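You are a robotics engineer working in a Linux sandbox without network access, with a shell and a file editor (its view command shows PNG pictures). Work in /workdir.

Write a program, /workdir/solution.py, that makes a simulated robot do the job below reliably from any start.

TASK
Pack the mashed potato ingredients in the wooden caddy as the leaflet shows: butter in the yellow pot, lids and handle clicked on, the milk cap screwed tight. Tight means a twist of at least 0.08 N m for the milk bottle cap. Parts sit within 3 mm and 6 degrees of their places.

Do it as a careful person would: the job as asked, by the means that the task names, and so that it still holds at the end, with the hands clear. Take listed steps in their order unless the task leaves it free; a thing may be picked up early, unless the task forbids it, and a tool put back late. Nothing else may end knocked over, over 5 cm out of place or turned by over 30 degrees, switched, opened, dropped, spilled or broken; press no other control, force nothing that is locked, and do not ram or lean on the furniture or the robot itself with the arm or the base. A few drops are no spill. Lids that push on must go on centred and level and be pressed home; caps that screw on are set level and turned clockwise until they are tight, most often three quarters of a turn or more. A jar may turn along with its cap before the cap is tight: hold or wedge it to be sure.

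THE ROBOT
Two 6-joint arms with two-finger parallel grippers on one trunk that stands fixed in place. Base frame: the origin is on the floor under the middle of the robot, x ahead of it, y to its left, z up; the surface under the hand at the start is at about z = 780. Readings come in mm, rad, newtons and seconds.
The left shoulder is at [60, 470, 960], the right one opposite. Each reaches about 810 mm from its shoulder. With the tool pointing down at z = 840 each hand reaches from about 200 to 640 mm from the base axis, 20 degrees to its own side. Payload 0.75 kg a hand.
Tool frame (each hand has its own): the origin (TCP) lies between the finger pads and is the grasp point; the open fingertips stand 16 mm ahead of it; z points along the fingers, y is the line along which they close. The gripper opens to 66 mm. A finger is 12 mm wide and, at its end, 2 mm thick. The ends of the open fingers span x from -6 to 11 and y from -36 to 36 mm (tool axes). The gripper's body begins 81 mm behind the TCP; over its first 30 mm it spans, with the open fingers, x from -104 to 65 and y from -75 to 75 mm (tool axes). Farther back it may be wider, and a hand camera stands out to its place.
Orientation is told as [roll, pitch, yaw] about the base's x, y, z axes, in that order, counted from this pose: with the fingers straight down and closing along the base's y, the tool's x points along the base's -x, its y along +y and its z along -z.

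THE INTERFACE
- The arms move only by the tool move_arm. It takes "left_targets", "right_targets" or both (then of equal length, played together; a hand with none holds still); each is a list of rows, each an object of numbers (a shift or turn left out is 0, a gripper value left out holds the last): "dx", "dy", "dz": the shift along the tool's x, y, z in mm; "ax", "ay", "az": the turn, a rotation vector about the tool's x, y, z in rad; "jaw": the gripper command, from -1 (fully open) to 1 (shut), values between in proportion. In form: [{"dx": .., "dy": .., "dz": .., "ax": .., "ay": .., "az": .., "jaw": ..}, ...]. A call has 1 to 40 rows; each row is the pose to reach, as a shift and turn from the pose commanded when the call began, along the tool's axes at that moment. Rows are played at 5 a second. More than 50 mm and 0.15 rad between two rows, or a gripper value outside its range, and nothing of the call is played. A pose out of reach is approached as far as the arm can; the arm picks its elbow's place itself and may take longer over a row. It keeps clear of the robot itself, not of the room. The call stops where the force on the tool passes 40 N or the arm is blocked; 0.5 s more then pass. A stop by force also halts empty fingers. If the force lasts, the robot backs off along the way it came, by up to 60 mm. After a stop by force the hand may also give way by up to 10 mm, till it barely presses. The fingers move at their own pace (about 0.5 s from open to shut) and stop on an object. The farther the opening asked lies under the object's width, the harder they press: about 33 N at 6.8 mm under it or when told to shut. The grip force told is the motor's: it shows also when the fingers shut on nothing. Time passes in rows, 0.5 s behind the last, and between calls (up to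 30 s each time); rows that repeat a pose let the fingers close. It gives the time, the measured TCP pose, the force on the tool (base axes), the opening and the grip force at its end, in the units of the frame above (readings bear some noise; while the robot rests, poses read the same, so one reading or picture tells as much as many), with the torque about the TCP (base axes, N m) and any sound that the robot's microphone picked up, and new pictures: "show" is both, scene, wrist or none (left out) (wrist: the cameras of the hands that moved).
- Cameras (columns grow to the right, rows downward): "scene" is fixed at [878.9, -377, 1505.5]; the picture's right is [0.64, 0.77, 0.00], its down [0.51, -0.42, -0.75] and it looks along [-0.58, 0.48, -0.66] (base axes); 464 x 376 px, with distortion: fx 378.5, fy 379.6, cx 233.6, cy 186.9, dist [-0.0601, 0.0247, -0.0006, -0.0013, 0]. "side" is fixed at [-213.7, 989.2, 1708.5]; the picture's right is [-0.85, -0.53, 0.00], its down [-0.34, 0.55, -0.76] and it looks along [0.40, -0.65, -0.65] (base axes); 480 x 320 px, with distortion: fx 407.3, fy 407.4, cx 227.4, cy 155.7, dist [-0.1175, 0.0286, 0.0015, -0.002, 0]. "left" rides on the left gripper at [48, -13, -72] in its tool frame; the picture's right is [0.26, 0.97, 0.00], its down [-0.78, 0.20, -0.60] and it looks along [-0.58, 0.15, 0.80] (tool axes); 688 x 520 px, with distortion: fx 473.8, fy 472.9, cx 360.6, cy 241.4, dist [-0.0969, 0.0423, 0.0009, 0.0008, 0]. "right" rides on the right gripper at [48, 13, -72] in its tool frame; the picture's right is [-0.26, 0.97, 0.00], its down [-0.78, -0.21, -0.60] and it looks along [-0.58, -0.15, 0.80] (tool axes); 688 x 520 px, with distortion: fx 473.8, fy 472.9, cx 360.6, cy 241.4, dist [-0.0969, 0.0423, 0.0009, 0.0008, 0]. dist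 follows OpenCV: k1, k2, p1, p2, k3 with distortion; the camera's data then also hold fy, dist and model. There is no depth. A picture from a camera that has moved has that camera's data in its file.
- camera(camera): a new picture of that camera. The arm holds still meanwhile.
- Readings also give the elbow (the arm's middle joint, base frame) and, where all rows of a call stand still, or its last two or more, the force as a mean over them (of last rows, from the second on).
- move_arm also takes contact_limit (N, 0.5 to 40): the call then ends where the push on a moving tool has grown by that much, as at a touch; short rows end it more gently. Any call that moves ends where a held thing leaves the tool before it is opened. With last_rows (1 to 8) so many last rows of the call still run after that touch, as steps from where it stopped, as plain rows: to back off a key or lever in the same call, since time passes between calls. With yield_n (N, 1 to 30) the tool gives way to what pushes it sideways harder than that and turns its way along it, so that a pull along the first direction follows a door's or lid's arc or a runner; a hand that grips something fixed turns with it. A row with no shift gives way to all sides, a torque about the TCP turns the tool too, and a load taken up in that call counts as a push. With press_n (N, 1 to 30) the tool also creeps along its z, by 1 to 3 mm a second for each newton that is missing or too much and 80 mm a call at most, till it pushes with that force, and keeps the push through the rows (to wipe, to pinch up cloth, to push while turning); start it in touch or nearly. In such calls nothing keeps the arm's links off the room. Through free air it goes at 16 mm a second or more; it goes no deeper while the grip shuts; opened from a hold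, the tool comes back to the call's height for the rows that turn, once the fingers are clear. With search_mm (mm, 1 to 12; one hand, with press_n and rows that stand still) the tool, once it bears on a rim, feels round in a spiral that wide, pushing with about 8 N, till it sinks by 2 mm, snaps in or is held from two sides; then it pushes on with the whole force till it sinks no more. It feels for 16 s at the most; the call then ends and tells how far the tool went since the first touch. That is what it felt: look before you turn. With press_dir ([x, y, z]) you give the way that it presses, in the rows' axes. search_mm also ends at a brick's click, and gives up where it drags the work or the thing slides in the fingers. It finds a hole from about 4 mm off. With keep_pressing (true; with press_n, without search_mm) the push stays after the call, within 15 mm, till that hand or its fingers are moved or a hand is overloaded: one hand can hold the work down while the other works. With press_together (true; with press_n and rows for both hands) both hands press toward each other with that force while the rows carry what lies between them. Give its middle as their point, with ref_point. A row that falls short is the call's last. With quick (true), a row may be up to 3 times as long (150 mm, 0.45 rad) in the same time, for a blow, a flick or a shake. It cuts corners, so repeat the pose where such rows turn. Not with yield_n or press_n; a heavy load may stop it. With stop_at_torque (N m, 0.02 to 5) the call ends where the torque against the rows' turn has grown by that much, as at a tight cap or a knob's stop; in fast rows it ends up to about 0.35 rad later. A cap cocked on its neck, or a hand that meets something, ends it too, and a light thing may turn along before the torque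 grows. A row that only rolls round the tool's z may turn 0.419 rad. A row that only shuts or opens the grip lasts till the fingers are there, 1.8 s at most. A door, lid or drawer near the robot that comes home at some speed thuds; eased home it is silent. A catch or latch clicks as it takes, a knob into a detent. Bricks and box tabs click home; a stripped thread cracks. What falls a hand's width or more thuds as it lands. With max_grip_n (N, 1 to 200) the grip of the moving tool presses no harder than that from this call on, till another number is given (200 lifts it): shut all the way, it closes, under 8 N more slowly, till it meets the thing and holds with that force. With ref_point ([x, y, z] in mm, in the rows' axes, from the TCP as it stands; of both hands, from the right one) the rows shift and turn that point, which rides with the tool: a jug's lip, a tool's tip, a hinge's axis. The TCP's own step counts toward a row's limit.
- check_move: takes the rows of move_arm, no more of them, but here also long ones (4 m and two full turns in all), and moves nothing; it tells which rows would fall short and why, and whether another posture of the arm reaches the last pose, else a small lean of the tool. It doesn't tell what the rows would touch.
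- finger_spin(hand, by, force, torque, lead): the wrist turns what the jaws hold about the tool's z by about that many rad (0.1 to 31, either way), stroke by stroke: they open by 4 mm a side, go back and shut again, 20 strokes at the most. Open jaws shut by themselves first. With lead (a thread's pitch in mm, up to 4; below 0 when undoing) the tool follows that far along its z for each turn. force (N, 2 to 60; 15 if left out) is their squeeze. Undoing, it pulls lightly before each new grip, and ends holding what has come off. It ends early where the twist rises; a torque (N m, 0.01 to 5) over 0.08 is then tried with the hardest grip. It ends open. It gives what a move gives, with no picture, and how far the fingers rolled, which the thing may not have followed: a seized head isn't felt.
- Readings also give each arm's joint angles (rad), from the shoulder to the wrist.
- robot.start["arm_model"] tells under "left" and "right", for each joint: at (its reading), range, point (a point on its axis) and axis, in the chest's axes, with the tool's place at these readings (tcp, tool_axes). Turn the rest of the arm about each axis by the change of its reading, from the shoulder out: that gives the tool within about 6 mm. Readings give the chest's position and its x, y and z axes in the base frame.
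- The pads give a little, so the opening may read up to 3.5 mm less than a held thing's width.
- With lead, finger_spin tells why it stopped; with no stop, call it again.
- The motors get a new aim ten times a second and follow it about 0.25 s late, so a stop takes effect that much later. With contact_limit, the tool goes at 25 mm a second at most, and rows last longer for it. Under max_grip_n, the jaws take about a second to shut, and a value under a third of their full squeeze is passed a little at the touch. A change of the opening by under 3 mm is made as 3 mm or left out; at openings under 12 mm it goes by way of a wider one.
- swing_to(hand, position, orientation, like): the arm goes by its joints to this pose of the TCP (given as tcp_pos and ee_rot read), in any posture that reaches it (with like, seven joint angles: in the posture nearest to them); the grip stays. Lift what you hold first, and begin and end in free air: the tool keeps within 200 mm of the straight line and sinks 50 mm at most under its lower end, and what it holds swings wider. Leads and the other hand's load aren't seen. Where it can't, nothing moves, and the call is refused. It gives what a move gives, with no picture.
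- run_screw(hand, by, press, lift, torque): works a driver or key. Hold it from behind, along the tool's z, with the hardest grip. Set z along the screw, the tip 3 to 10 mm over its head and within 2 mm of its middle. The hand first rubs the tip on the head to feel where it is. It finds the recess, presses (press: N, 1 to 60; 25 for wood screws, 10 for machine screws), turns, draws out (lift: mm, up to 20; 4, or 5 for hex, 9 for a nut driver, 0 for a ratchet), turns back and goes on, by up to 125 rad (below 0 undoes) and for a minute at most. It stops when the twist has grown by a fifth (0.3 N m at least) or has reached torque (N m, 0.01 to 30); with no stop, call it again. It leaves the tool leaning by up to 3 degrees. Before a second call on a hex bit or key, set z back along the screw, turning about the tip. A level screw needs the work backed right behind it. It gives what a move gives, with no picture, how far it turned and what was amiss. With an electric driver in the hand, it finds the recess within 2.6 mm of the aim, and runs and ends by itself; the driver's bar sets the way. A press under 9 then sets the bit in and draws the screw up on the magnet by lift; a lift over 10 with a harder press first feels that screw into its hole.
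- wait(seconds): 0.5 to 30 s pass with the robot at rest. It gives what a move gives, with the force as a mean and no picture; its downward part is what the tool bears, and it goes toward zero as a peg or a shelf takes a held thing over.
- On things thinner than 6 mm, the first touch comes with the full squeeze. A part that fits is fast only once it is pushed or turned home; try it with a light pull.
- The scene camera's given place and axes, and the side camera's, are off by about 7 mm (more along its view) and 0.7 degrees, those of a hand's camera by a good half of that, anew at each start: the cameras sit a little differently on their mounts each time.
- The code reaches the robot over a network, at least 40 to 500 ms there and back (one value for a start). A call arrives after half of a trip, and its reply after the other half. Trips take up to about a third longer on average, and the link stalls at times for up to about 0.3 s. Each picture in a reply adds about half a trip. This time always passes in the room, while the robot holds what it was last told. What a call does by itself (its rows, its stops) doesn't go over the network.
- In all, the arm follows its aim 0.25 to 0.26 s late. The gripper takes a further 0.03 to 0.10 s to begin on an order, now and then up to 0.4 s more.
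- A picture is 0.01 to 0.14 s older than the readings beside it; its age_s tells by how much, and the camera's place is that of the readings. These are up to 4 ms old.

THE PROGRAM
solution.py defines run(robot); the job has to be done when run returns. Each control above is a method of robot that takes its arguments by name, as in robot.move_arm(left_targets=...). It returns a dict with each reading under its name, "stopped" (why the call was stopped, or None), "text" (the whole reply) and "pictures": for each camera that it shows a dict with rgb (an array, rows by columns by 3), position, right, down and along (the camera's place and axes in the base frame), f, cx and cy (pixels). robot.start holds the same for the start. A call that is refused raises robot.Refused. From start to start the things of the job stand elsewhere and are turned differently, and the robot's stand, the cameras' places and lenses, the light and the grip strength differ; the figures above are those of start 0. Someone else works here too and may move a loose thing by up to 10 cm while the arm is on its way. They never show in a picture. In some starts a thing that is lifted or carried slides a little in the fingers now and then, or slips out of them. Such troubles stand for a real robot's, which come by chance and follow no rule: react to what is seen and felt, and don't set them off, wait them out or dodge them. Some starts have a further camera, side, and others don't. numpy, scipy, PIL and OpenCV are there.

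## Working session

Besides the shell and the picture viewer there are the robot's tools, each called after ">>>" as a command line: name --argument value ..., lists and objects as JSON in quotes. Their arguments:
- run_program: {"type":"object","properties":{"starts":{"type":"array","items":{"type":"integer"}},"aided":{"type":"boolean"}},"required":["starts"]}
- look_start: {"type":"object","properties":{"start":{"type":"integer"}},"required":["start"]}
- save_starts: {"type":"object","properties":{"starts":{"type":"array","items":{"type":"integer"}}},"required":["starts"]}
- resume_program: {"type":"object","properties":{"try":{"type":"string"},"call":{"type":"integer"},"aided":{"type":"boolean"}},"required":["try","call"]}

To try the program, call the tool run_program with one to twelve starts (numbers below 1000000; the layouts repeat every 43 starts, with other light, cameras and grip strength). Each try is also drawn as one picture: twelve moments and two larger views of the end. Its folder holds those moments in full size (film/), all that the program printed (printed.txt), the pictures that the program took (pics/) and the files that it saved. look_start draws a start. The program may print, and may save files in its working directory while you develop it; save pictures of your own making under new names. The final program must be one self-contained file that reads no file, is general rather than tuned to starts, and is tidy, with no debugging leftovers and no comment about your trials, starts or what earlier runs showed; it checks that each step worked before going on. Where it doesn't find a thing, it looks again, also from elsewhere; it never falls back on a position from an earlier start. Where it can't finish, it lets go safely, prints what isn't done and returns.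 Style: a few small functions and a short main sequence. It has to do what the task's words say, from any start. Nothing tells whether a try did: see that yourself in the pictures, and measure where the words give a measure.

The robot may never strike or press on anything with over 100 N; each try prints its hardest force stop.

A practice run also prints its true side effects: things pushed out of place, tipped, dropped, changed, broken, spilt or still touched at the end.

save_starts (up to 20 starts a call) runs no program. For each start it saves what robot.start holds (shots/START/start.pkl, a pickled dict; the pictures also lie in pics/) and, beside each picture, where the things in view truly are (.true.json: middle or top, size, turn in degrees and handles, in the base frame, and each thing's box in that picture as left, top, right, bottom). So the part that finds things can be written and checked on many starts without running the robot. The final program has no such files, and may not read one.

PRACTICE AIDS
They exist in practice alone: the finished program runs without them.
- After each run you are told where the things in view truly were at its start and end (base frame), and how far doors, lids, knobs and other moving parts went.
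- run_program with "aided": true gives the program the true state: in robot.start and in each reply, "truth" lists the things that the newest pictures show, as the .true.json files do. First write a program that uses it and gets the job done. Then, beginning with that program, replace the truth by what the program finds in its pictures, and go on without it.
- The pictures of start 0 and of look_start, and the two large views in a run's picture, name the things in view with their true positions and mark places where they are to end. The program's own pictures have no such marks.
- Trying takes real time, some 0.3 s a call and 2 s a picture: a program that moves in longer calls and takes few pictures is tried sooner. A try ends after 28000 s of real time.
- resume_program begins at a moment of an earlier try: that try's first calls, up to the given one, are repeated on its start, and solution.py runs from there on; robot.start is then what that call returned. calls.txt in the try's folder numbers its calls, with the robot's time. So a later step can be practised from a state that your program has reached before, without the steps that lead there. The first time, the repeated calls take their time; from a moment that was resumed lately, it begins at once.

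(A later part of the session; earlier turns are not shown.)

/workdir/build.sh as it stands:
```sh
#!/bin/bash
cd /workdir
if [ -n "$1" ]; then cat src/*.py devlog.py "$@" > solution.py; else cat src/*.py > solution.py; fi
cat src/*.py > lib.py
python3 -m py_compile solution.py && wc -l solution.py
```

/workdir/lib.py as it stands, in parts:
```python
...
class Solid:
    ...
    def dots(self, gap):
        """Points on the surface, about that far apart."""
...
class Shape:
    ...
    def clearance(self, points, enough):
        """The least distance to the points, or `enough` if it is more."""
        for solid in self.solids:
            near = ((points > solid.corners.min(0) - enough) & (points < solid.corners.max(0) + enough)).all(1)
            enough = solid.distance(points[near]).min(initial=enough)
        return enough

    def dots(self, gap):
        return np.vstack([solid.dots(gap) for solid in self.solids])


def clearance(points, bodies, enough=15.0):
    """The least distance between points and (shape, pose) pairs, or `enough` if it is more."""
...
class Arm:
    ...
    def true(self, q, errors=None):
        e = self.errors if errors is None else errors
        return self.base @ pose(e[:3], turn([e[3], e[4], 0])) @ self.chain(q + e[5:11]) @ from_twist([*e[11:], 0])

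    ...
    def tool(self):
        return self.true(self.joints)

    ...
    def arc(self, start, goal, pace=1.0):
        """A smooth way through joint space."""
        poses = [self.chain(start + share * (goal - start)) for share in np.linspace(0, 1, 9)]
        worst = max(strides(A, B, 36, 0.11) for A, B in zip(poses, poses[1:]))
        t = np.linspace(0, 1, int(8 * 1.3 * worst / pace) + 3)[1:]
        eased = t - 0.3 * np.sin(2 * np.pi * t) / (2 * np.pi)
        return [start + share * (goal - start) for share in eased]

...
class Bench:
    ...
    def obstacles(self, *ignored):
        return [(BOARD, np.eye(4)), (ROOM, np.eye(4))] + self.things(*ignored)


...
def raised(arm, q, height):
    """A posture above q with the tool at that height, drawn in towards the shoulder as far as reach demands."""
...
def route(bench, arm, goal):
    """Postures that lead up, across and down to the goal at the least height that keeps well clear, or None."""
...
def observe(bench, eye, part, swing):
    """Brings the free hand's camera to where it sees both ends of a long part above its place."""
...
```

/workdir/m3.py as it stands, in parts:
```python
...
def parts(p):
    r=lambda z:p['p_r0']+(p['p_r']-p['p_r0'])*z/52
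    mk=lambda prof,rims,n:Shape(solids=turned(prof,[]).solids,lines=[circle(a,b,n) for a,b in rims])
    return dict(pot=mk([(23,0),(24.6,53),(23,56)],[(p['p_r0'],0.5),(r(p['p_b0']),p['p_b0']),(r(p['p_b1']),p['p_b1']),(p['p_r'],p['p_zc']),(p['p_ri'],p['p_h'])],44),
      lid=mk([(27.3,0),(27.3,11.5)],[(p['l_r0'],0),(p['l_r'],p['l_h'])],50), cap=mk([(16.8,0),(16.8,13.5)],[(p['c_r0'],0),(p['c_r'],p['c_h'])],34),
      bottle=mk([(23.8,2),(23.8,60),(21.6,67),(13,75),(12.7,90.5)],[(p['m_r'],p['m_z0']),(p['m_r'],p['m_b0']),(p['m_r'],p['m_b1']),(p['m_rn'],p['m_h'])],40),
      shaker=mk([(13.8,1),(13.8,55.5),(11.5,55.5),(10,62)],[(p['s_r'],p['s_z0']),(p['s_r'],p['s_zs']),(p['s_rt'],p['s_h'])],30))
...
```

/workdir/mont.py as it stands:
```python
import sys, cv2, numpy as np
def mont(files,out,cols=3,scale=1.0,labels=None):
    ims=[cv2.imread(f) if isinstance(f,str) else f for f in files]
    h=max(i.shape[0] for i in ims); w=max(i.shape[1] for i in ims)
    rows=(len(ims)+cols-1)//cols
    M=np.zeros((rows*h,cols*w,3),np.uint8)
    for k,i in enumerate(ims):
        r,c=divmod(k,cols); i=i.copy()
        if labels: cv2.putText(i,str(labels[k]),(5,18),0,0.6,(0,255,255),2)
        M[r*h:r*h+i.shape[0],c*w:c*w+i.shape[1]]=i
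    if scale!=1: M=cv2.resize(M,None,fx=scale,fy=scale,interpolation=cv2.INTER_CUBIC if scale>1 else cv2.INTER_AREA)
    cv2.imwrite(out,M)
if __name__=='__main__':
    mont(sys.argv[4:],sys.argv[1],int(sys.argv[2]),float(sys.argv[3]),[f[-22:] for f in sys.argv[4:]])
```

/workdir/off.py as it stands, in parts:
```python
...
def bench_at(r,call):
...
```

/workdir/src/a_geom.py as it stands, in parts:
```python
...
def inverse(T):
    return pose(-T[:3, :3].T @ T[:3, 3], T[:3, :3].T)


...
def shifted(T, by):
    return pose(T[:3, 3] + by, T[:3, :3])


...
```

```bash
cd /workdir; cat src/j_fit.py src/k_pack.py; cat devlog.py t_c.py
```

```text
# ---------------------------------------------------------------- fitting parts

SHARES = np.linspace(0, 1, 36)[1:, None]
SWAY = np.sin(7 * np.pi * SHARES)
SPIRAL = SHARES * np.c_[np.cos(8 * np.pi * SHARES), np.sin(8 * np.pi * SHARES)]


def askew(part, along, near_across, near_height, far_across, far_height):
    """A long part's pose in its goal's frame, from a shift along it and the places of its two ends."""
    yaw, pitch = np.array([near_across - far_across, near_height - far_height]) / (2 * part.half)
    return pose([along, (near_across + far_across) / 2, (near_height + far_height) / 2], turn([0, -pitch, yaw]))


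def divider_move(part, near, far):
    """Start, end and wander of a divider's next rub: over the crossing, one end after the other, then down."""
    middle = (near + far) / 2
    if not part.slots[0] and middle > 35:
        return (0, 0, 41, 0, 41), (0, 0, 30, 0, 30), SWAY * (1.2, 2.5, 0, 2.5, 0)
    if near > 22:
        return (-1, 0, 27, 0, 33), (-1, 0, 17, 0, 29), SWAY * (0, 4.5, 0, -1.5, 0)
    if far > 22:
        return (1.5, 0, 19, 0, 29), (1.5, 0, 18, 0, 17), SWAY * (0, 0, 0, 4.5, 0)
    return (0, 0, middle, 0, middle), (0, 0, -5, 0, -5), SWAY * (0, 1.5, 0, 1.5, 0)


def handle_move(part, near, far):
    """The same for the handle: one leg after the other, then down."""
    if near > 19:
        return (0, 0, 26, 0, 34), (0, 0, 15, 0, 27), 3.5 * SPIRAL @ np.eye(2, 5)
    if far > 19:
        return (0, 0, 15, 0, 27), (0, 0, 13, 0, 13), SWAY * (0, 0, 0, 3.5, 0)
    return (0, 0, near, 0, far), (0, 0, 0, 0, 0), SWAY * (0, 1, 0, 1, 0)


def observe(bench, eye, part, swing):
    """Brings the free hand's camera to where it sees both ends of a long part above its place."""
    if part.kind == "handle":
        sights = apply(part.goal, corners((-part.half, part.half), [0], [28, 45, 70, 100]))
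        aim(bench, eye, part.goal[:3, 3] + 55 * Z, 330, 0.2 + swing, 0.7, sights, bench.things())
    else:
        sights = apply(part.goal, corners(np.linspace(-part.half, part.half, 7), [0], [25, 45, 65]))
        aim(bench, eye, part.goal[:3, 3] + 25 * Z, 270, (0.9 if part.slots[0] else 0.5) + swing, 0.85, sights)


def slot_in(bench, arm, part, move, slack):
    """Works a long part into its place, while the other hand watches its ends."""
    observe(bench, arm.other, part, 0)
    for attempt in range(20):
        if not watch(bench, arm, arm.other):
            observe(bench, arm.other, part, 0.6 * np.cos(2 * attempt))
            continue
        goal = min(spins(part.goal, np.pi), key=lambda T: T[:3, 0] @ (T - arm.base)[:3, 3])
        now = inverse(goal) @ arm.tool @ arm.grasp
        flip = pose(axes=turn(np.pi * (now[0, 0] < 0) * Z))
        ends = apply(now @ flip, np.outer([part.half, -part.half], X))
        print('   ends', np.round(ends[0] - [part.half, 0, 0], 1), np.round(ends[1] - [-part.half, 0, 0], 1))  # dev
        if ends[:, 2].max() < slack:
            return
        if attempt % 7 == 6:
            bring(arm, goal @ flip, part.depth + 8)
        else:
            rub(arm, lambda *numbers: goal @ askew(part, *numbers) @ flip, *move(part, *ends[:, 2]))
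    raise Trouble(f"the {part.name} does not go in")


def fit_divider(bench, arm, part):
    slot_in(bench, arm, part, divider_move, 3)
    drift = levelled(bench.caddy.pose, 0)
    if strides(np.eye(4), drift, 12, 0.08) > 1:
        arm.reach(inverse(drift) @ arm.tool, 2)
        move_caddy(bench, np.eye(4))
        watch(bench, arm, arm.other)


def push_home(bench, arm, part):
    """Presses the held part till it snaps: in the grip, then, harder than the grip can hold, with the fingertips."""
    if arm.press((8, 14, 19)):
        return
    release(arm)
    tips = pose(apply(part.goal, (part.height + 2) * Z), arm.tool[:3, :3]) @ pose(-TIP)
    arm.set_jaws(5)
    arm.reach(shifted(tips, 12 * Z))
    arm.trim(shifted(tips, 12 * Z), 1.5)
    with suppress(Trouble):
        arm.reach(tips, 2)
        arm.press((20, 26, 31, 36, 42))
    arm.reach(shifted(tips, 25 * Z))
    arm.set_jaws(OPEN)
    if "snap" not in arm.heard:
        raise Trouble(f"the {part.name} does not snap home")
    part.pose = part.goal


def fit_handle(bench, arm, part):
    slot_in(bench, arm, part, handle_move, 7)
    push_home(bench, arm, part)


def fit_lid(bench, arm, part):
    goal = sight(bench, arm)
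    bring(arm, goal, 11, 0.8)
    bring(arm, goal, 0, step=2.5)
    push_home(bench, arm, part)


def fit_pot(bench, arm, part):
    bring(arm, sight(bench, arm), part.depth + 8, 2.5)


def fit_butter(bench, arm, part):
    goal = sight(bench, arm)
    fingers = apply(inverse(arm.grasp), finger_shape(part.width + part.opening).dots(2))
    lowest = part.seat.height - part.place[2, 3] - fingers[np.hypot(*fingers[:, :2].T) > 21, 2].min()
    bring(arm, goal, part.depth + 8, 1)
    bring(arm, goal, lowest + 1, 1, 2.5)


def fit_shaker(bench, arm, part):
    bring(arm, sight(bench, arm), part.depth + 8)
    for radius in (1.5, 3, 2, 4, 3):
        bring(arm, facing(arm, part.goal), 17)
        goal = sight(bench, arm)
        rub(arm, lambda *by: shifted(goal, by), (0, 0, 11), (0, 0, 3), radius * SPIRAL @ np.eye(2, 3))
        bring(arm, goal, -1)
        if (arm.tool @ arm.grasp - goal)[2, 3] < 5:
            return
    raise Trouble(f"the {part.name} does not go into its ring")


def sweep(bench, arm, place):
    """The postures before and after a place, clockwise, through which the hand can turn what it holds there."""
    bodies = bench.obstacles(arm.held.seat) + arm.other.bodies
    free = lambda q: arm.room(q) > -0.03 and clearance(arm.dots(q), bodies) > 5
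    posture = lambda spin: arm.angles(place @ pose(axes=turn(spin * Z)) @ inverse(arm.grasp))
    back, on = (list(takewhile(free, map(posture, side * np.arange(0.05, 1.3, 0.1)))) for side in (1, -1))
    return back[::-1], on


def fit_cap(bench, arm, part):
    """Turns the cap on in strokes, with the bottle pressed down and wedged in a corner, till the twist stays high."""
    goal = sight(bench, arm)
    bring(arm, goal, 15, 0.8)
    bring(arm, goal, 3, step=2.5)
    arm.bear([arm.joints] + sweep(bench, arm, shifted(goal, 3 * Z))[1], -6 * Z)
    corner = pose(apply(part.seat.goal, [-10, 10, part.place[2, 3] + 1]), goal[:3, :3])
    bring(arm, facing(arm, corner), 1)
    stroke, turns, tight = sum(sweep(bench, arm, corner), []), 0, 0
    while tight < 2:
        if turns > 4 or len(stroke) < 5:
            raise Trouble("the cap does not get tight")
        arm.set_jaws(part.width + 10)
        arm.play([q for q in stroke[::-1] if q[5] < arm.joints[5]] + stroke[:1])
        arm.trim(arm.true(stroke[0]), 1.5)
        arm.set_jaws(0)
        twist = arm.bear(stroke, (-2.5, 2.5, -13 if turns < 2.2 else -18))
        turns, tight = turns + 0.1 * len(stroke) / (2 * np.pi), (tight + 1) * (twist > 0.125)
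        print('    stroke', len(stroke), 'turns %.2f twist %.2f' % (turns, twist), arm.gap, arm.heard)  # dev


FITS = {"divider": fit_divider, "pot": fit_pot, "cube": fit_butter, "lid": fit_lid, "bottle": fit_pot, "cap": fit_cap,
        "shaker": fit_shaker, "top": fit_lid, "handle": fit_handle}


# ---------------------------------------------------------------- packing

TOLERANCES = {"pot": 4, "lid": 1.8, "bottle": 4, "cap": 1.8}


def home_of(part):
    """Where a part belongs once all that is under it stands in its place."""
    return home_of(part.seat) @ part.place if part.seat else part.pose


def leave(arm, part):
    """Lets go of a part; a loose one is first stood, with what it is fastened to, in the middle of its cell."""
    if part.kind in TOLERANCES:
        bring(arm, facing(arm, home_of(part)), 1.5, 0.8)
    release(arm)


def deliver(bench, part):
    """Carries a part to its place, or to a station on the way."""
    if part.pose is None:
        find_again(bench, part)
    carry, direct = plan(bench, part)
    print(part.name, carry.arm.hand, direct, 'cost %.2f' % carry.cost, carry.grip is not None and 'tilt %.0f' % np.degrees(np.arccos(-carry.grip[2, 2])), 't%.0f' % carry.arm.reply['time'], 'call', bench.robot.n + bench.robot.n0)  # dev
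    arm = take(bench, part, carry)
    lift_to(bench, arm, carry.end)
    if not direct:
        return set_down(arm, carry.end)
    FITS[part.kind](bench, arm, part)
    part.packed = True
    if arm.held:
        leave(arm, part)
    part.pose = levelled(part.pose, part.goal[2, 3]) if isinstance(part, Round) else part.goal


def close_views(bench, part):
    """Views of a packed part: from a hand that is near it already, then from several sides."""
    top = apply(part.pose, circle(part.width / 2, part.height, 8)[:, :3])
    for arm in bench.arms:
        if np.linalg.norm((arm.tool - part.pose)[:3, 3]) < 100:
            yield look(arm)
    for side, heading in product((part.side, -part.side), (0.8, 0)):
        arm = bench.arms[side < 0]
        park(bench, arm.other)
        aim(bench, arm, top.mean(0), 210, heading, 1.2, top, bench.things(part, part.seat))
        yield look(arm)


def offset(bench, part):
    """How far a packed part is seen to stand from its place."""
    for view in close_views(bench, part):
        if track(bench, view) and spot(bench, part, view):
            if part.kind in ("lid", "cap", "top"):
                part.seat.pose = part.pose @ inverse(part.place)
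            print('    off', part.name, fmt((part.pose - home_of(part))[:3, 3])); truth(bench, part)  # dev
            return np.linalg.norm((part.pose - home_of(part))[:2, 3])
    part.lose(part.pose)
    raise Trouble(f"the {part.name} is not seen in its place")


def let_go(bench, arm):
    """Frees a hand after a mishap: what it still holds is left at its place, or else stood on the board."""
    part, grip, here = arm.held, inverse(arm.grasp), arm.tool @ arm.grasp
    if not fills(arm, part):
        arm.held = None
        return part.lose(here)
    if np.linalg.norm((here - part.goal)[:2, 3]) < 20 and (here - part.goal)[2, 3] < 6:
        return release(arm)
    ends = [part.pose] if part.kind == "handle" else stations(bench, part, here[:3, 3])
    for end in (T for station in ends for T in spins(station, part.spin_steps[1])):
        if reaches(arm, [end], grip, part.depth + 15) and crowding(arm, part, end, grip, part.width + 14, bench.obstacles()) < 1:
            lift_to(bench, arm, end)
            return set_down(arm, end)
    raise Trouble(f"there is no place to put the {part.name} down")


def free_hands(bench):
    for arm in bench.arms:
        if arm.held:
            let_go(bench, arm)


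def pack(bench, part):
    """Works on a part till it is seen to sit in its place, and clears up after each mishap."""
    for attempt in range(12):
        try:
            free_hands(bench)
            if not part.packed:
                deliver(bench, part)
            elif not isinstance(part, Round) or offset(bench, part) < TOLERANCES.get(part.kind, 8) + 0.1 * attempt:
                return
            else:
                leave(take(bench, part, best_stance(bench, part, part.pose, part.pose)), part)
        except Trouble as trouble:
            print("Trying again:", trouble)
    raise Trouble(f"the {part.name} does not come to sit in its place")


def get_ready(bench):
    for arm in bench.arms:
        arm.follow(arm.arc(arm.joints, arm.home))
    for arm in bench.arms:
        find_caddy(bench, arm)
        find_parts(bench, arm)
        park(bench, arm)


def finish(bench):
    with suppress(Trouble):
        free_hands(bench)
    for arm in bench.arms:
        with suppress(Trouble):
            park(bench, arm)


def run(robot):
    bench = Bench(robot)
    *contents, handle = bench.parts
    closures = [part for part in contents if part.kind in ("lid", "cap", "top")]
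    try:
        get_ready(bench)
        for part in contents + closures + [handle] + closures:
            pack(bench, part)
        print("The caddy is packed.")
    except Trouble as trouble:
        print(f"Given up: {trouble}. Not packed:", ", ".join(part.name for part in bench.parts if not part.packed) or "nothing")
    finish(bench)
import pickle, numpy as np
class Logged:
    def __init__(s,robot):
        s._r=robot; s.Refused=robot.Refused; s.start=robot.start; s._f=open('log.pkl','wb'); s._put("start",{},robot.start); s.n=0; s.n0=0; s.start0=robot.start
    def _put(s,name,kw,o):
        d={k:v for k,v in o.items() if k!='pictures'}
        d['pictures']={c:{**{k:v for k,v in p.items() if k!='rgb'},'sig':p['rgb'][::40,::40].copy()} for c,p in o.get('pictures',{}).items()}
        pickle.dump((name,kw,d),s._f); s._f.flush()
    def note(s,**kw):
        pickle.dump(('note',kw,{}),s._f); s._f.flush()
    def __getattr__(s,name):
        f=getattr(s._r,name)
        def call(**kw):
            o=f(**kw); s.n+=1; s._put(name,kw,o); return o
        return call


class Light:
    def __init__(s, v):
        for k in ('pose', 'mount', 'gap', 'quality', 'items'):
            if hasattr(v, k): setattr(s, k, getattr(v, k))


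def dev_start(robot):
    import time
    np.set_printoptions(suppress=True, precision=2, linewidth=200)
    robot = Logged(robot); snap = Arm.snap; robot.views = []
    def keep(arm):
        if robot.views:
            for k, (w, d) in enumerate(robot.views[:-14]):
                if isinstance(w, View): robot.views[k] = (Light(w), d)
        v = snap(arm); robot.views.append((v, dict(hand=arm.hand, q=arm.joints, call=robot.n, tag=getattr(robot, 'tag', None) if 'tag' in robot.__dict__ else None, tool=arm.tool, held=arm.held and arm.held.name, grasp=arm.grasp))); return v
    Arm.snap = keep
    return robot


def dev_end(robot, bench):
    out = [dict(d, pose=v.pose, mount=v.mount, gap=v.gap, quality=getattr(v, "quality", None), items=getattr(v, "items", [])) for v, d in robot.views]
    pickle.dump((out, [(a.base, a.errors, a.mount, a.sightings) for a in bench.arms]), open('views.pkl', 'wb'))


def save(robot, bench, label):
    P = bench.parts
    bench.extra = bench.caddy.pose, [p.packed for p in P], 0
    state = dict(start={k: v for k, v in robot.start0.items()}, parts=[p.pose for p in P], extra=getattr(bench, 'extra', None),
                 arms=[{k: (P.index(v) if k == 'held' and v else v) for k, v in vars(a).items() if k not in ('robot', 'reply', 'other', 'view')} for a in bench.arms])
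    pickle.dump(state, open('ck_%s_%d.pkl' % (label.replace(' ', '_'), robot.n + robot.n0), 'wb'))


def restore(robot, run, call):
    import glob
    state = pickle.load(open(glob.glob('/workdir/runs/%s*/ck_*_%d.pkl' % (run, call))[0], 'rb'))
    now, robot.start = robot.start, state['start']
    robot.start0, robot.n0 = state['start'], call
    bench = Bench(robot)
    for p, T in zip(bench.parts, state['parts']): p.pose = T
    for a, d in zip(bench.arms, state['arms']):
        d.pop('play', 0); d.pop('heard', 0); vars(a).update(d); a.held = None if d['held'] is None else bench.parts[d['held']]
        if a.hand + '_tcp_pos' in now: a.read(now)
    if state['extra']:
        bench.caddy.pose, packed, _ = state['extra']
        for p, k in zip(bench.parts, packed): p.packed = k
    if abs(np.linalg.svd(bench.caddy.pose[:3, :3])[1] - 1).max() > 1e-9:
        bench.caddy.pose = levelled(bench.caddy.pose, 0)
        for p in bench.parts:
            if p.packed: p.pose = p.goal
    for a in bench.arms: a.view.mount = a.mount
    return bench


def truth_of(reply, origin):
    return {t['name']: (np.array(t['centre']) - origin, t['tilt'], t['yaw']) for t in reply.get('truth', [])}


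def state(arm, goal, label=''):
    r = arm.reply; h = arm.hand
    print('   %-8s' % label, np.round(to_twist(inverse(goal) @ arm.tool @ arm.grasp) * [1, 1, 1, 57, 57, 57], 1), 'F', np.round(r[h + '_force']), 'gap %.1f' % arm.gap, ' '.join(l for l in r['text'].split('\n') if not l.startswith(('left', 'right', 'time', 'chest', 'truth')))[:200])


def log_moves(robot):
    play = Arm.play; robot.moves = []
    def logged(arm, path, *a, **k):
        start, lag = arm.joints, arm.lag
        ok = play(arm, path, *a, **k)
        robot.moves.append((arm.hand, start, lag, np.array(path), arm.joints, k, arm.held and arm.held.name, arm.reply['time']))
        pickle.dump(robot.moves, open('moves.pkl', 'wb'))
        return ok
    Arm.play = logged


def true_of(arm, name, origin):
    return [(np.array(t['centre']) - origin, t['tilt'], t['yaw']) for t in arm.reply.get('truth', []) if t['name'] == name]


DEG = np.array([1, 1, 1, 57.3, 57.3, 57.3])


def fmt(v):
    return '[' + ' '.join('%.1f' % x for x in v) + ']'


def note(view, label, part, fit, guess=None):
    guess = part.pose if guess is None else guess
    print('    %s %s q%.2f n%d' % (label, part.name, fit.quality, fit.count), fmt(to_twist(inverse(pose(guess[:3, 3])) @ fit.pose @ inverse(pose(axes=guess[:3, :3]))) * DEG))
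    view.items = getattr(view, 'items', []) + [(part.name, fit.pose)]


def extra(arm):
    r = arm.reply
    return ' | '.join(l for l in r['text'].split('\n') if not l.startswith(('left_', 'right_', 'left joints', 'right joints', 'time', 'chest', 'truth')))[:250]


def tell(label, twist, arm):
    print('   ', label, fmt(np.array(twist) * DEG), 'F', fmt(arm.reply[arm.hand + '_force']), 'gap %.1f' % arm.gap, extra(arm))


def at(label, arm, goal):
    T = arm.tool @ arm.grasp
    tell(label, to_twist(inverse(pose(goal[:3, 3])) @ T @ inverse(pose(axes=levelled(T, 0)[:3, :3]))), arm)


TRUE_NAMES = {'yellow pot': 'butter pot', 'green pot': 'celery leaves pot', 'blue pot': 'cream cheese pot', 'purple pot': 'garlic pot', 'butter': 'butter cube', 'milk bottle': 'small milk bottle', 'milk cap': 'milk bottle cap', 'salt': 'salt shaker', 'pepper': 'pepper shaker'}


def truth(bench, part):
    T = bench.arms[0].reply.get('truth', [])
    L = [t for t in T if t['name'] == 'long divider']
    name = TRUE_NAMES.get(part.name, part.name.replace(' lid', ' pot lid'))
    for t in T:
        if t['name'] == name and L:
            a = np.radians((L[0]['yaw'] + 180) % 180 - 90)
            c = turn(-a * Z) @ (np.array(t['centre']) - L[0]['centre'])
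            print('    TRUE', part.name, fmt([c[0], c[1], t['foot_top_z'][0] - 792, t['foot_top_z'][1] - 792]), 'tilt', t['tilt'])


def yaws(arm):
    r = arm.call([{}], show='scene')
    T = {t['name']: t for t in r.get('truth', [])}
    print('     ', *['%s %s z%s yaw %s tilt %s;' % (n[-6:], T[n]['centre'][:2], T[n]['foot_top_z'][0] - 792, T[n]['yaw'], T[n]['tilt']) for n in ('small milk bottle', 'milk bottle cap') if n in T])


real_run, real_pack = run, pack


def run(robot):
    global pack, Bench
    robot = dev_start(robot); bench = Bench(robot); Bench = lambda robot: bench
    def pack(bench, part):
        if not part.packed: save(robot, bench, part.name)
        real_pack(bench, part)
    try:
        real_run(robot)
    finally:
        dev_end(robot, bench)
```

```bash
cd /workdir; cat off.py p2.py s2.py rp.py; nproc; free -m; ls runs | tail -12; ls runs/037_start0
```

```text
"""offline bench at a given call of a run (parts from the last checkpoint before it)"""
from dv import *
import re
def bench_at(r,call):
    d=rundir(r); L=loadlog.load(d,False)
    f=max((f for f in glob.glob(d+'/ck_*') if int(re.findall(r'(\d+)\.pkl',f)[0])<=call),key=lambda f:int(re.findall(r'(\d+)\.pkl',f)[0]))
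    st=pickle.load(open(f,'rb'))
    class R: start=st['start']; Refused=Exception
    b=Bench(R)
    for p,T in zip(b.parts,st['parts']): p.pose=T
    for a,dd in zip(b.arms,st['arms']):
        vars(a).update(dd); a.held=None; a.read(L[call][2]); a.view.mount=a.mount
    b.caddy.pose,packed,_=st['extra']
    for p,k in zip(b.parts,packed): p.packed=k
    b.views=pickle.load(open(d+'/views.pkl','rb'))[0]; b.L=L
    return b
from off import *
import lib
def explain(b,arm,goal):
    names=['board','room']+[p.name for p in [b.caddy]+b.parts if p.pose is not None and p not in [a.held for a in b.arms]]+['ohand','ofore']
    bodies=b.obstacles()+arm.other.bodies
    def worst(q):
        c=[clearance(arm.dots(q),[x],40) for x in bodies]; return '%s %.0f'%(names[np.argmin(c)],min(c))
    print(arm.hand,'tool',arm.tool[:3,3],arm.joints,'other',arm.other.tool[:3,3],arm.other.joints,'\n goal',arm.true(goal)[:3,3],goal)
    print(' start',worst(arm.joints),'goal',worst(goal))
    for h in (105,200,330): print('  h',h,worst(raised(arm,arm.joints,h)),worst(raised(arm,goal,h)),[worst(q) for q in arm.arc(raised(arm,arm.joints,h),raised(arm,goal,h))[::4]])
b=bench_at('037_start0',838); b.parts[-1].pose=b.parts[-1].goal; explain(b,b.arms[1],b.arms[1].home)
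b=bench_at('037_start20',283); a=b.arms[1]; a.held=b.parts[1]; a.grasp=[o for o in b.views if o['held']][-1]['grasp']
for k in range(272,290): print(k,list(b.L[k][1])[0],len(list(b.L[k][1].values())[0]),b.L[k][2]['right_tcp_pos'],b.L[k][2]['right_finger_gap'])
"""s2.py RUN call [call..]: overlays for the views taken at (or just after) these calls; or RUN name:label"""
from dv import *
import sys
d=rundir(sys.argv[1]); out,_=pickle.load(open(d+'/views.pkl','rb')); L=loadlog.load(d); K={p.name:p for p in kit()}
def view(o):
    p=L[o['call']][2]['pictures'][o['hand']]; p['rgb']=loadlog.rgb(p); v=View(p,o['mount'],o['gap']); v.pose=o['pose']; return v
sel=[]
for a in sys.argv[2:]:
    if a.lstrip('-').isdigit(): sel.append(out[int(a)] if int(a)<0 else [o for o in out if o['call']>=int(a)][0])
    else: sel+=[o for o in out if any(n==a for n,T in o['items'])]
ims=[]; sc=2 if len(sel)==1 else 1
for o in sel[:9]:
    items=[(K[n].shape,T,(255,0,255) if n!='caddy' else (0,255,0)) for n,T in o['items']]
    ims.append(draw(view(o),items,sc,r=9 if sc==2 else 12)[::-1,::-1].copy())
mont(ims,'v/a.png',min(len(ims),2 if len(ims)<5 else 3),1 if len(ims)<5 else .67,[o['call'] for o in sel])
print(len(sel))
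def rep(f,a,b):
    f='/workdir/src/'+f if not f.startswith('/') and f[1]=='_' else f
    s=open(f).read(); assert s.count(a)==1,(f,s.count(a),a); open(f,'w').write(s.replace(a,b))
2
               total        used        free      shared  buff/cache   available
Mem:            3984         338        3638          13         226        3645
Swap:              0           0           0
030_start6
031_start6
032_start6
033_start6
034_start6
035_start6
036_start14
036_start6
037_start0
037_start20
037_start3
037_start9
calls.txt
ck_blue_lid_483.pkl
ck_blue_pot_321.pkl
ck_butter_377.pkl
ck_green_lid_455.pkl
ck_green_pot_302.pkl
ck_handle_791.pkl
ck_left_short_divider_76.pkl
ck_long_divider_48.pkl
ck_milk_bottle_528.pkl
ck_milk_cap_550.pkl
ck_pepper_680.pkl
ck_pepper_top_738.pkl
ck_purple_lid_507.pkl
ck_purple_pot_357.pkl
ck_right_short_divider_118.pkl
ck_salt_646.pkl
ck_salt_top_705.pkl
ck_yellow_lid_395.pkl
ck_yellow_pot_281.pkl
film.png
log.pkl
printed.txt
solution.py
views.pkl
```

```bash
cd /workdir; grep -v '^    \(at\|track\|held\|press\|spot\|grip\|seek\|TRUE\)' runs/037_start20/printed.txt | cut -c1-160 | head -90; cat dv.py loadlog.py tr.py
```

```text
long divider right True cost 0.36 tilt 10 t158 call 46
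   ends [ 2.3  2.4 37.6] [ 2.3  0.9 37.6]
   ends [-3.4  1.2 20.8] [-3.1 -1.1 31.1]
   ends [-0.2  1.  20.3] [-0.1  0.5 22.5]
   ends [-1.8  1.  18.8] [-1.6  3.2 27.4]
   ends [-0.4  0.2 15.7] [-0.4 -0.3 18.4]
   ends [-0.6  1.  -0.4] [-0.6  0.  -0.3]
left short divider right True cost 1.28 tilt 30 t273 call 87
   ends [-2.4  1.9 52.7] [-2.3  6.1 51.1]
   ends [ 3.2  0.4 35.6] [ 3.3 -3.5 37.6]
   ends [-1.5  0.6 23.8] [-1.5  0.9 23. ]
   ends [-2. -2. 25.] [-1.7 -0.6 34.8]
   ends [-4.   0.9 15.8] [-3.5  2.1 27.6]
   ends [-1.   1.7 21.1] [-1.   2.2 22.1]
   ends [-1.4  2.4 12.4] [-1.3  3.4 14.8]
   ends [-1.1  0.  47.9] [-1.1  0.2 49.1]
   ends [-1.   0.2 34.8] [-1.   1.6 33.6]
   ends [ 3.1 -0.9 28.7] [ 3.3  0.8 22.9]
   ends [-0.7 -0.4 20.7] [-0.6  1.5 22.7]
   ends [-1.  -0.2 23.5] [-1.   2.5 24.6]
   ends [-0.7 -2.9 25.8] [-0.7 -1.1 25.7]
   ends [-0.3 -2.3 25.8] [-0.3 -0.7 27. ]
   ends [ 0.2  0.1 39. ] [ 0.2  1.6 38.9]
   ends [-0.1 -0.4 35. ] [-0.1 -0.6 35.1]
   ends [-0.4 -1.5 35.6] [-0.4 -1.5 36. ]
   ends [-1.2 -0.4 35. ] [-1.2 -0.3 35.7]
   ends [-0.1 -0.3 37. ] [-0.1 -0.5 37.5]
   ends [-0.   0.7 29.2] [-0.  -0.3 29.1]
Trying again: the left short divider does not go in
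Trying again: the right hand finds no free way
left short divider right True cost 0.98 tilt 25 t587 call 188
Trying again: the left hand finds no free way
left short divider right True cost 0.98 tilt 25 t647 call 210
Trying again: the left hand finds no free way
left short divider right True cost 0.98 tilt 25 t696 call 230
Trying again: the left hand finds no free way
left short divider right True cost 0.98 tilt 25 t748 call 252
Trying again: the left hand finds no free way
left short divider right True cost 0.98 tilt 25 t795 call 271
Trying again: the left hand finds no free way
left short divider right True cost 0.98 tilt 25 t844 call 291
Trying again: the left hand finds no free way
left short divider right True cost 0.98 tilt 25 t896 call 313
Trying again: the left hand finds no free way
left short divider right True cost 0.98 tilt 25 t943 call 332
Trying again: the left hand finds no free way
left short divider right True cost 0.98 tilt 25 t992 call 351
Trying again: the left hand finds no free way
left short divider right True cost 0.98 tilt 25 t1042 call 372
Trying again: the left hand finds no free way
Given up: the left short divider does not come to sit in its place. Not packed: left short divider, right short divider, yellow pot, green pot, blue pot, purple
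import pickle, glob, numpy as np, cv2
from lib import *
import loadlog
from mont import mont
np.set_printoptions(suppress=True,precision=2,linewidth=170)
def rundir(r): return glob.glob('/workdir/runs/%s*'%r)[0]
def draw(v,items,sc=2,im=None,hide=True,bodies=(),r=11):
    if im is None: im=cv2.resize((255*(v.rgb[:,:,::-1]/255.)**0.75).astype(np.uint8),None,fx=sc,fy=sc,interpolation=cv2.INTER_CUBIC)
    for it in items:
        shape,T=it[:2]; col=it[2] if len(it)>2 else (0,255,0)
        E=shape.edges(apply(inverse(T),v.pose[:3,3])); P=apply(T,E[:,:3])
        P=P[v.sees(P,[(shape,T)]+list(bodies))] if hide else P[v.frames(apply(inverse(v.pose),P))]
        for u in (v.pixels(apply(inverse(v.pose),P))+.5)*sc-.5:
            cv2.circle(im,tuple((u*16).round().astype(int)),r,col,-1,cv2.LINE_AA,4)
    return im
def crop(v,im,p,half,sc=2):
    u=((v.pixels(apply(inverse(v.pose),np.array([p],float)))[0]+.5)*sc).astype(int)
    im=cv2.copyMakeBorder(im,*[half+2000]*4,cv2.BORDER_CONSTANT)
    u=np.clip(u,-1990,3000)+2000
    return im[u[1]:u[1]+2*half,u[0]:u[0]+2*half]
def ray(v,uv):
    K=np.array([[v.focal[0],0,v.centre[0]],[0,v.focal[1],v.centre[1]],[0,0,1]])
    x=cv2.undistortPoints(np.array(uv,float).reshape(1,1,2),K,v.lens)[0,0]
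    return v.pose[:3,3],v.pose[:3,:3]@unit(np.array([*x,1]))
def onplane(v,uv,axis,val):
    o,d=ray(v,uv); return o+d*(val-o[axis])/d[axis]
def tri(obs):
    A=0;b=0
    for v,uv in obs:
        o,d=ray(v,uv); M=np.eye(3)-np.outer(d,d); A=A+M; b=b+M@o
    return np.linalg.solve(A,b)
def views(r):
    d=rundir(r); out,_=pickle.load(open(d+'/views.pkl','rb')); L=loadlog.load(d); V=[]
    for o in out:
        p=L[o['call']][2]['pictures'][o['hand']]; p['rgb']=loadlog.rgb(p); v=View(p,o['mount'],o['gap']); v.pose=o['pose']; v.info=o; v.file=p['file']; V.append(v)
    return V
def ortho(v,T,xr,yr,sc=4,step=10,gam=0.6):
    """rectify the picture on the plane z=0 of frame T, with a labelled grid"""
    xs=np.arange(xr[0],xr[1],1/sc); ys=np.arange(yr[1],yr[0],-1/sc)
    G=np.stack([*np.meshgrid(xs,ys),np.zeros((len(ys),len(xs)))],-1)
    uv=v.pixels(apply(inverse(v.pose)@T,G)).astype(np.float32)
    im=(255*(cv2.remap(v.rgb[:,:,::-1].copy(),uv,None,cv2.INTER_CUBIC)/255.)**gam).astype(np.uint8); o=im.copy()
    for x in range(int(np.ceil(xr[0]/step))*step,xr[1],step):
        u=int((x-xr[0])*sc); cv2.line(o,(u,0),(u,len(ys)),(255,255,0),1)
    for y in range(int(np.ceil(yr[0]/step))*step,yr[1],step):
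        u=int((yr[1]-y)*sc); cv2.line(o,(0,u),(len(xs),u),(255,255,0),1)
    im=cv2.addWeighted(im,.75,o,.25,0)
    for x in range(int(np.ceil(xr[0]/step))*step,xr[1],step): cv2.putText(im,str(x),(int((x-xr[0])*sc)-10,len(ys)-4),0,.38,(0,255,255),1)
    for y in range(int(np.ceil(yr[0]/step))*step,yr[1],step): cv2.putText(im,str(y),(1,int((yr[1]-y)*sc)+4),0,.38,(0,255,255),1)
    return im
def stack(v,p,half,sc):
    """crop around a world point, upright, returns image and mapping"""
    u=v.pixels(apply(inverse(v.pose),np.array([p],float)))[0]
    return u
def zoom(v,p,half,sc,items=(),gam=0.8):
    im=cv2.resize((255*(v.rgb[:,:,::-1]/255.)**gam).astype(np.uint8),None,fx=sc,fy=sc,interpolation=cv2.INTER_CUBIC)
    if items: im=draw(v,items,sc,im,r=14)
    return crop(v,im,p,half,sc)[::-1,::-1].copy()
def pfit(make,p,insts,widths=(4,3,2,1.5,1,1),verbose=True,dof=(0,1)):
    """make(p)->Shape; insts: list of [T,views,bodies]; fits p and the poses' dof"""
    keys=list(p); p=dict(p); p0=dict(p)
    for w in widths:
        n=len(keys); N=n+len(dof)*len(insts); H=np.eye(N)*0.05; g=np.zeros(N); sh=make(p); alt=[make({**p,k:p[k]+.01}) for k in keys]; ms=[]
        for i,(T,vs,bodies) in enumerate(insts):
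            for v in vs:
                eye=apply(inverse(T),v.pose[:3,3]); E=sh.edges(eye); seen=v.sees(apply(T,E[:,:3]),[(sh,T)]+bodies)
                if seen.sum()<5: continue
                own=inverse(v.pose)@T; uv,nr=v.outline(own,E[seen]); off,st=v.steps(uv,nr,int(2+1.8*w))
                mer=np.minimum(st/.1,1)**2*np.exp(-.5*(off/w)**2); k=np.arange(len(uv)),mer.argmax(1); r=off[k]; m=mer[k]; ms.append(m)
                J=np.zeros((len(uv),N))
                for j,s2 in enumerate(alt):
                    E2=s2.edges(eye)
                    if len(E2)==len(E): J[:,j]=((v.pixels(apply(own,E2[seen,:3]))-uv)*nr).sum(1)*100
                for j,d in enumerate(dof):
                    e=1e-2 if d<3 else 1e-4
                    J[:,n+i*len(dof)+j]=((v.pixels(apply(own@from_twist(np.eye(6)[d]*e),E[seen,:3]))-uv)*nr).sum(1)/e
                Wt=J.T*m/(w*w+2*r*r); H+=Wt@J; g+=Wt@r
        x=np.linalg.solve(H+np.eye(N)*.3,g)
        for j,k in enumerate(keys): p[k]+=x[j]
        for i,it in enumerate(insts):
            t=np.zeros(6); t[list(dof)]=x[n+i*len(dof):n+(i+1)*len(dof)]; it[0]=it[0]@from_twist(t)
    sd=np.sqrt(np.diag(np.linalg.inv(H)))
    if verbose: print(' '.join('%s=%.1f(%.1f)'%(k,p[k],sd[j]) for j,k in enumerate(keys)),'q=%.2f'%np.concatenate(ms).mean())
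    return p
import tr
NAMES={'butter pot':'yellow pot','celery leaves pot':'green pot','cream cheese pot':'blue pot','garlic pot':'purple pot','butter cube':'butter','yellow pot lid':'yellow lid','green pot lid':'green lid','blue pot lid':'blue lid','purple pot lid':'purple lid','small milk bottle':'milk bottle','milk bottle cap':'milk cap','salt shaker':'salt','pepper shaker':'pepper'}
def true_parts(s):
    o=tr.origin(s%43); return {NAMES[t['name']]:(np.array(t['centre'])-o,t['tilt'],t['yaw'],t['foot_top_z'][0]-792) for t in tr.truth(s%43) if t['name'] in NAMES}
SETS=[('011_start3',3)]+[('012_start%d'%s,s) for s in(0,4,9,15,16,20,22,27)]+[('009_start6',6),('009_start14',14)]
import pickle, glob, cv2, numpy as np, os
def load(run,pics=True):
    if not os.path.isdir(run): run=glob.glob('/workdir/runs/%s_*'%run)[0]
    fn=glob.glob(run+'/**/log.pkl',recursive=True)[0]
    L=[]; f=open(fn,'rb')
    while True:
        try: L.append(pickle.load(f))
        except EOFError: break
    if pics:
        files={c:sorted(glob.glob(run+'/pics/*_%s.png'%c),key=lambda s:int(os.path.basename(s).split('_')[0])) for c in ['left','right','scene','side']}
        for c in files:
            ps=[o['pictures'][c] for n,k,o in L if c in o.get('pictures',{})]
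            fs=files[c]
            if len(fs)==len(ps):
                for p,x in zip(ps,fs): p['file']=x
            else:
                i=0
                for p in ps:
                    for j in range(i,len(fs)):
                        if np.array_equal(cv2.imread(fs[j])[::40,::40,::-1],p['sig']): p['file']=fs[j]; i=j+1; break
    return L
def rgb(p): return cv2.imread(p['file'])[:,:,::-1].copy()
import json,glob,numpy as np,collections
def truth(s):
    d={}
    for f in sorted(glob.glob('/workdir/shots/%d/pics/*.true.json'%s)):
        for t in json.load(open(f))['things']:
            d[(t['name'],tuple(t['centre']))]=t
    return list(d.values())
NOM={'cream cheese pot':(-67,205),'celery leaves pot':(-67,290),'garlic pot':(-67,375),'green pot lid':(23,205),'butter cube':(23,290),'butter pot':(23,375),'yellow pot lid':(113,205),'purple pot lid':(113,290),'blue pot lid':(113,375),'small milk bottle':(-57,-195),'milk bottle cap':(-72,-265),'salt shaker':(-12,-320),'pepper shaker':(-12,-382)}
def origin(s):
    return np.array([t for t in truth(s) if t['name']=='long divider'][0]['centre'])+[-142,280,-19]
if __name__=='__main__':
  for s in range(30):
    T=truth(s); o=origin(s); out=[]
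    for t in T:
        c=np.array(t['centre'])-o
        if t['name'] in NOM and (np.hypot(*(c[:2]-NOM[t['name']]))>30 or t['tilt']>3): out.append('%s(%d,%d,%d%s)'%(t['name'].replace('small ','').replace(' pot lid','L').replace('milk bottle cap','cap').split()[0][:7],*c,' t%d'%t['tilt'] if t['tilt'] else ''))
    print(s,o[:2].astype(int),' '.join(out))
```

```bash
cd /workdir; ./build.sh t_c.py; cat > p2.py <<'EOF'
from off import *
import lib
def explain(b,arm,goal):
    names=['board','room']+[p.name for p in [b.caddy]+b.parts if p.pose is not None and p not in [a.held for a in b.arms]]+['ohand','ofore']
    bodies=b.obstacles()+arm.other.bodies
    def worst(q):
        c=[clearance(arm.dots(q),[x],40) for x in bodies]; return '%s %.0f'%(names[np.argmin(c)],min(c))
    print(arm.hand,'tool',arm.tool[:3,3],arm.joints,'other',arm.other.tool[:3,3],arm.other.joints,'\n goal',arm.true(goal)[:3,3],goal)
    print(' start',worst(arm.joints),'goal',worst(goal))
    for h in (105,200,330): print('  h',h,worst(raised(arm,arm.joints,h)),worst(raised(arm,goal,h)),[worst(q) for q in arm.arc(raised(arm,arm.joints,h),raised(arm,goal,h))[::4]])
if __name__=='__main__':
  b=bench_at('037_start0',838); b.parts[-1].pose=b.parts[-1].goal; explain(b,b.arms[1],b.arms[1].home)
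  b=bench_at('037_start20',283)
  for k in range(272,292): print(k,list(b.L[k][1])[0],len(list(b.L[k][1].values())[0]),b.L[k][2]['right_tcp_pos'],b.L[k][2]['right_finger_gap'],b.L[k][2]['left_tcp_pos'])
EOF
python3 p2.py
```

```text
1879 solution.py
right tool [-192.04  -72.64  273.86] [ 1.55  0.64  0.75 -0.29  1.64  0.8 ] other [-21.25 -14.92 179.21] [-1.14  0.58  1.17  0.26  1.5   0.37] 
 goal [ -57.82 -566.88  319.17] [ 0.   -0.31  1.69  0.    1.77  0.  ]
 start ofore -13 goal board 40
  h 105 ofore -13 board 40 ['ofore -23', 'ofore -10', 'ohand 4', 'board 40', 'board 40', 'board 40', 'board 40', 'board 40']
  h 200 ofore -13 board 40 ['ofore -23', 'ofore -10', 'ohand 4', 'board 40', 'board 40', 'board 40', 'board 40', 'board 40']
  h 330 ofore 13 board 40 ['ofore 18', 'ofore 4', 'ohand 25', 'board 40', 'board 40', 'board 40', 'board 40', 'board 40']
272 right_targets 3 [371.8, -207.6, 855.1] 65.8 [260.9, 470.8, 1108.5]
273 right_targets 5 [369.9, -225.7, 854.5] 65.8 [260.9, 470.8, 1108.5]
274 right_targets 1 [369.9, -225.6, 854.6] 65.8 [260.9, 470.8, 1108.5]
275 right_targets 7 [374.9, -206.8, 847.0] 19.2 [260.9, 470.8, 1108.5]
276 right_targets 4 [374.5, -204.9, 846.9] 19.2 [260.9, 470.8, 1108.5]
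277 right_targets 8 [374.2, -197.5, 829.2] 19.2 [260.9, 470.8, 1108.5]
278 right_targets 3 [374.3, -197.2, 829.4] 3.8 [260.9, 470.8, 1108.5]
279 right_targets 12 [374.3, -195.8, 861.4] 3.8 [260.9, 470.8, 1108.5]
280 right_targets 27 [358.6, 80.5, 895.6] 3.8 [260.9, 470.8, 1108.5]
281 right_targets 9 [321.1, 94.4, 886.0] 3.8 [260.9, 470.8, 1108.5]
282 right_targets 11 [321.2, 94.2, 912.9] 3.8 [260.9, 470.8, 1108.5]
283 right_targets 27 [381.2, -173.4, 887.7] 3.8 [260.9, 470.8, 1108.5]
284 right_targets 5 [371.2, -196.6, 882.3] 3.8 [260.9, 470.8, 1108.5]
285 right_targets 15 [371.4, -197.2, 835.8] 3.8 [260.9, 470.8, 1108.5]
286 right_targets 7 [371.3, -198.3, 829.0] 3.8 [260.9, 470.8, 1108.5]
287 right_targets 5 [372.0, -198.2, 829.1] 3.8 [260.9, 470.8, 1108.5]
288 right_targets 2 [372.0, -197.9, 829.3] 3.8 [260.9, 470.8, 1108.5]
289 right_targets 3 [372.0, -197.7, 829.4] 11.8 [260.9, 470.8, 1108.5]
290 right_targets 11 [371.8, -209.2, 855.6] 11.8 [260.9, 470.8, 1108.5]
291 right_targets 3 [372.2, -209.1, 856.0] 65.8 [260.9, 470.8, 1108.5]
```

```bash
cd /workdir; cat > p3.py <<'EOF'
from p2 import *
b=bench_at('037_start20',280); a=b.arms[1]; p=b.parts[1]; a.held=p
a.grasp=inverse(a.tool)@shifted(p.goal,53*Z)
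lib.travel=lambda b,arm,q: explain(b,arm,q)
observe(b,b.arms[0],p,0)
EOF
python3 p3.py
```

```text
left tool [-104.29  419.06  314.33] [ 0.01 -0.31  1.69 -0.    1.77 -0.  ] other [ -6.97  26.42 106.71] [ 1.18  1.04  0.66 -0.37  1.14  1.  ] 
 goal [-146.83  110.7   120.28] [-1.35  0.1   2.15  0.85  0.63 -1.32]
 start board 40 goal ohand 22
  h 105 board 40 ohand 22 ['board 40', 'board 40', 'board 40', 'board 40', 'ohand 24', 'ohand 23']
  h 200 board 40 ofore 25 ['board 40', 'board 40', 'board 40', 'board 40', 'ohand 27']
  h 330 board 40 board 40 ['board 40', 'board 40', 'board 40', 'board 40', 'board 40']
```

```bash
cd /workdir; cat > p3.py <<'EOF'
from p2 import *
b=bench_at('037_start20',280); a=b.arms[1]; p=b.parts[1]; a.held=p
a.grasp=inverse(a.tool)@shifted(p.goal,53*Z)
print(b.caddy.pose, [ (o['call'],o['hand'],[(n,np.round(T[:3,3])) for n,T in o['items']]) for o in b.views if 160<o['call']<215])
def tv(b,arm,q):
    explain(b,arm,q); print(route(b,arm,q) is not None)
lib.travel=tv
for x in (0,):
  observe(b,b.arms[0],p,0)
EOF
python3 p3.py
```

```text
[[ 1.    0.02  0.   -1.42]
 [-0.02  1.    0.   -5.03]
 [-0.   -0.    1.   -0.53]
 [ 0.    0.    0.    1.  ]] [(162, 'left', [('left short divider', array([-23.,  41.,  39.])), ('left short divider', array([-23.,  41.,  39.])), ('left short divider', array([-23.,  41.,  39.])), ('caddy', array([-20.,   3.,  -3.]))]), (167, 'left', [('left short divider', array([-22.,  40.,  39.])), ('left short divider', array([-21.,  39.,  39.])), ('left short divider', array([-21.,  39.,  38.])), ('caddy', array([-20.,   2.,  -3.]))]), (172, 'left', [('left short divider', array([-23.,  41.,  41.])), ('left short divider', array([-23.,  42.,  41.])), ('left short divider', array([-23.,  42.,  41.])), ('caddy', array([-20.,   4.,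  -2.]))]), (175, 'left', [('left short divider', array([-23.,  41.,  33.])), ('left short divider', array([-27.,  44.,  35.])), ('left short divider', array([-23.,  40.,  33.])), ('caddy', array([-20.,   4.,  -2.]))]), (193, 'right', [('left short divider', array([  -1., -222.,    1.]))]), (213, 'right', [('left short divider', array([   4., -224.,    1.]))])]
left tool [-104.29  419.06  314.33] [ 0.01 -0.31  1.69 -0.    1.77 -0.  ] other [ -6.97  26.42 106.71] [ 1.18  1.04  0.66 -0.37  1.14  1.  ] 
 goal [-146.83  110.7   120.28] [-1.35  0.1   2.15  0.85  0.63 -1.32]
 start board 40 goal ohand 22
  h 105 board 40 ohand 22 ['board 40', 'board 40', 'board 40', 'board 40', 'ohand 24', 'ohand 23']
  h 200 board 40 ofore 25 ['board 40', 'board 40', 'board 40', 'board 40', 'ohand 27']
  h 330 board 40 board 40 ['board 40', 'board 40', 'board 40', 'board 40', 'board 40']
True
```

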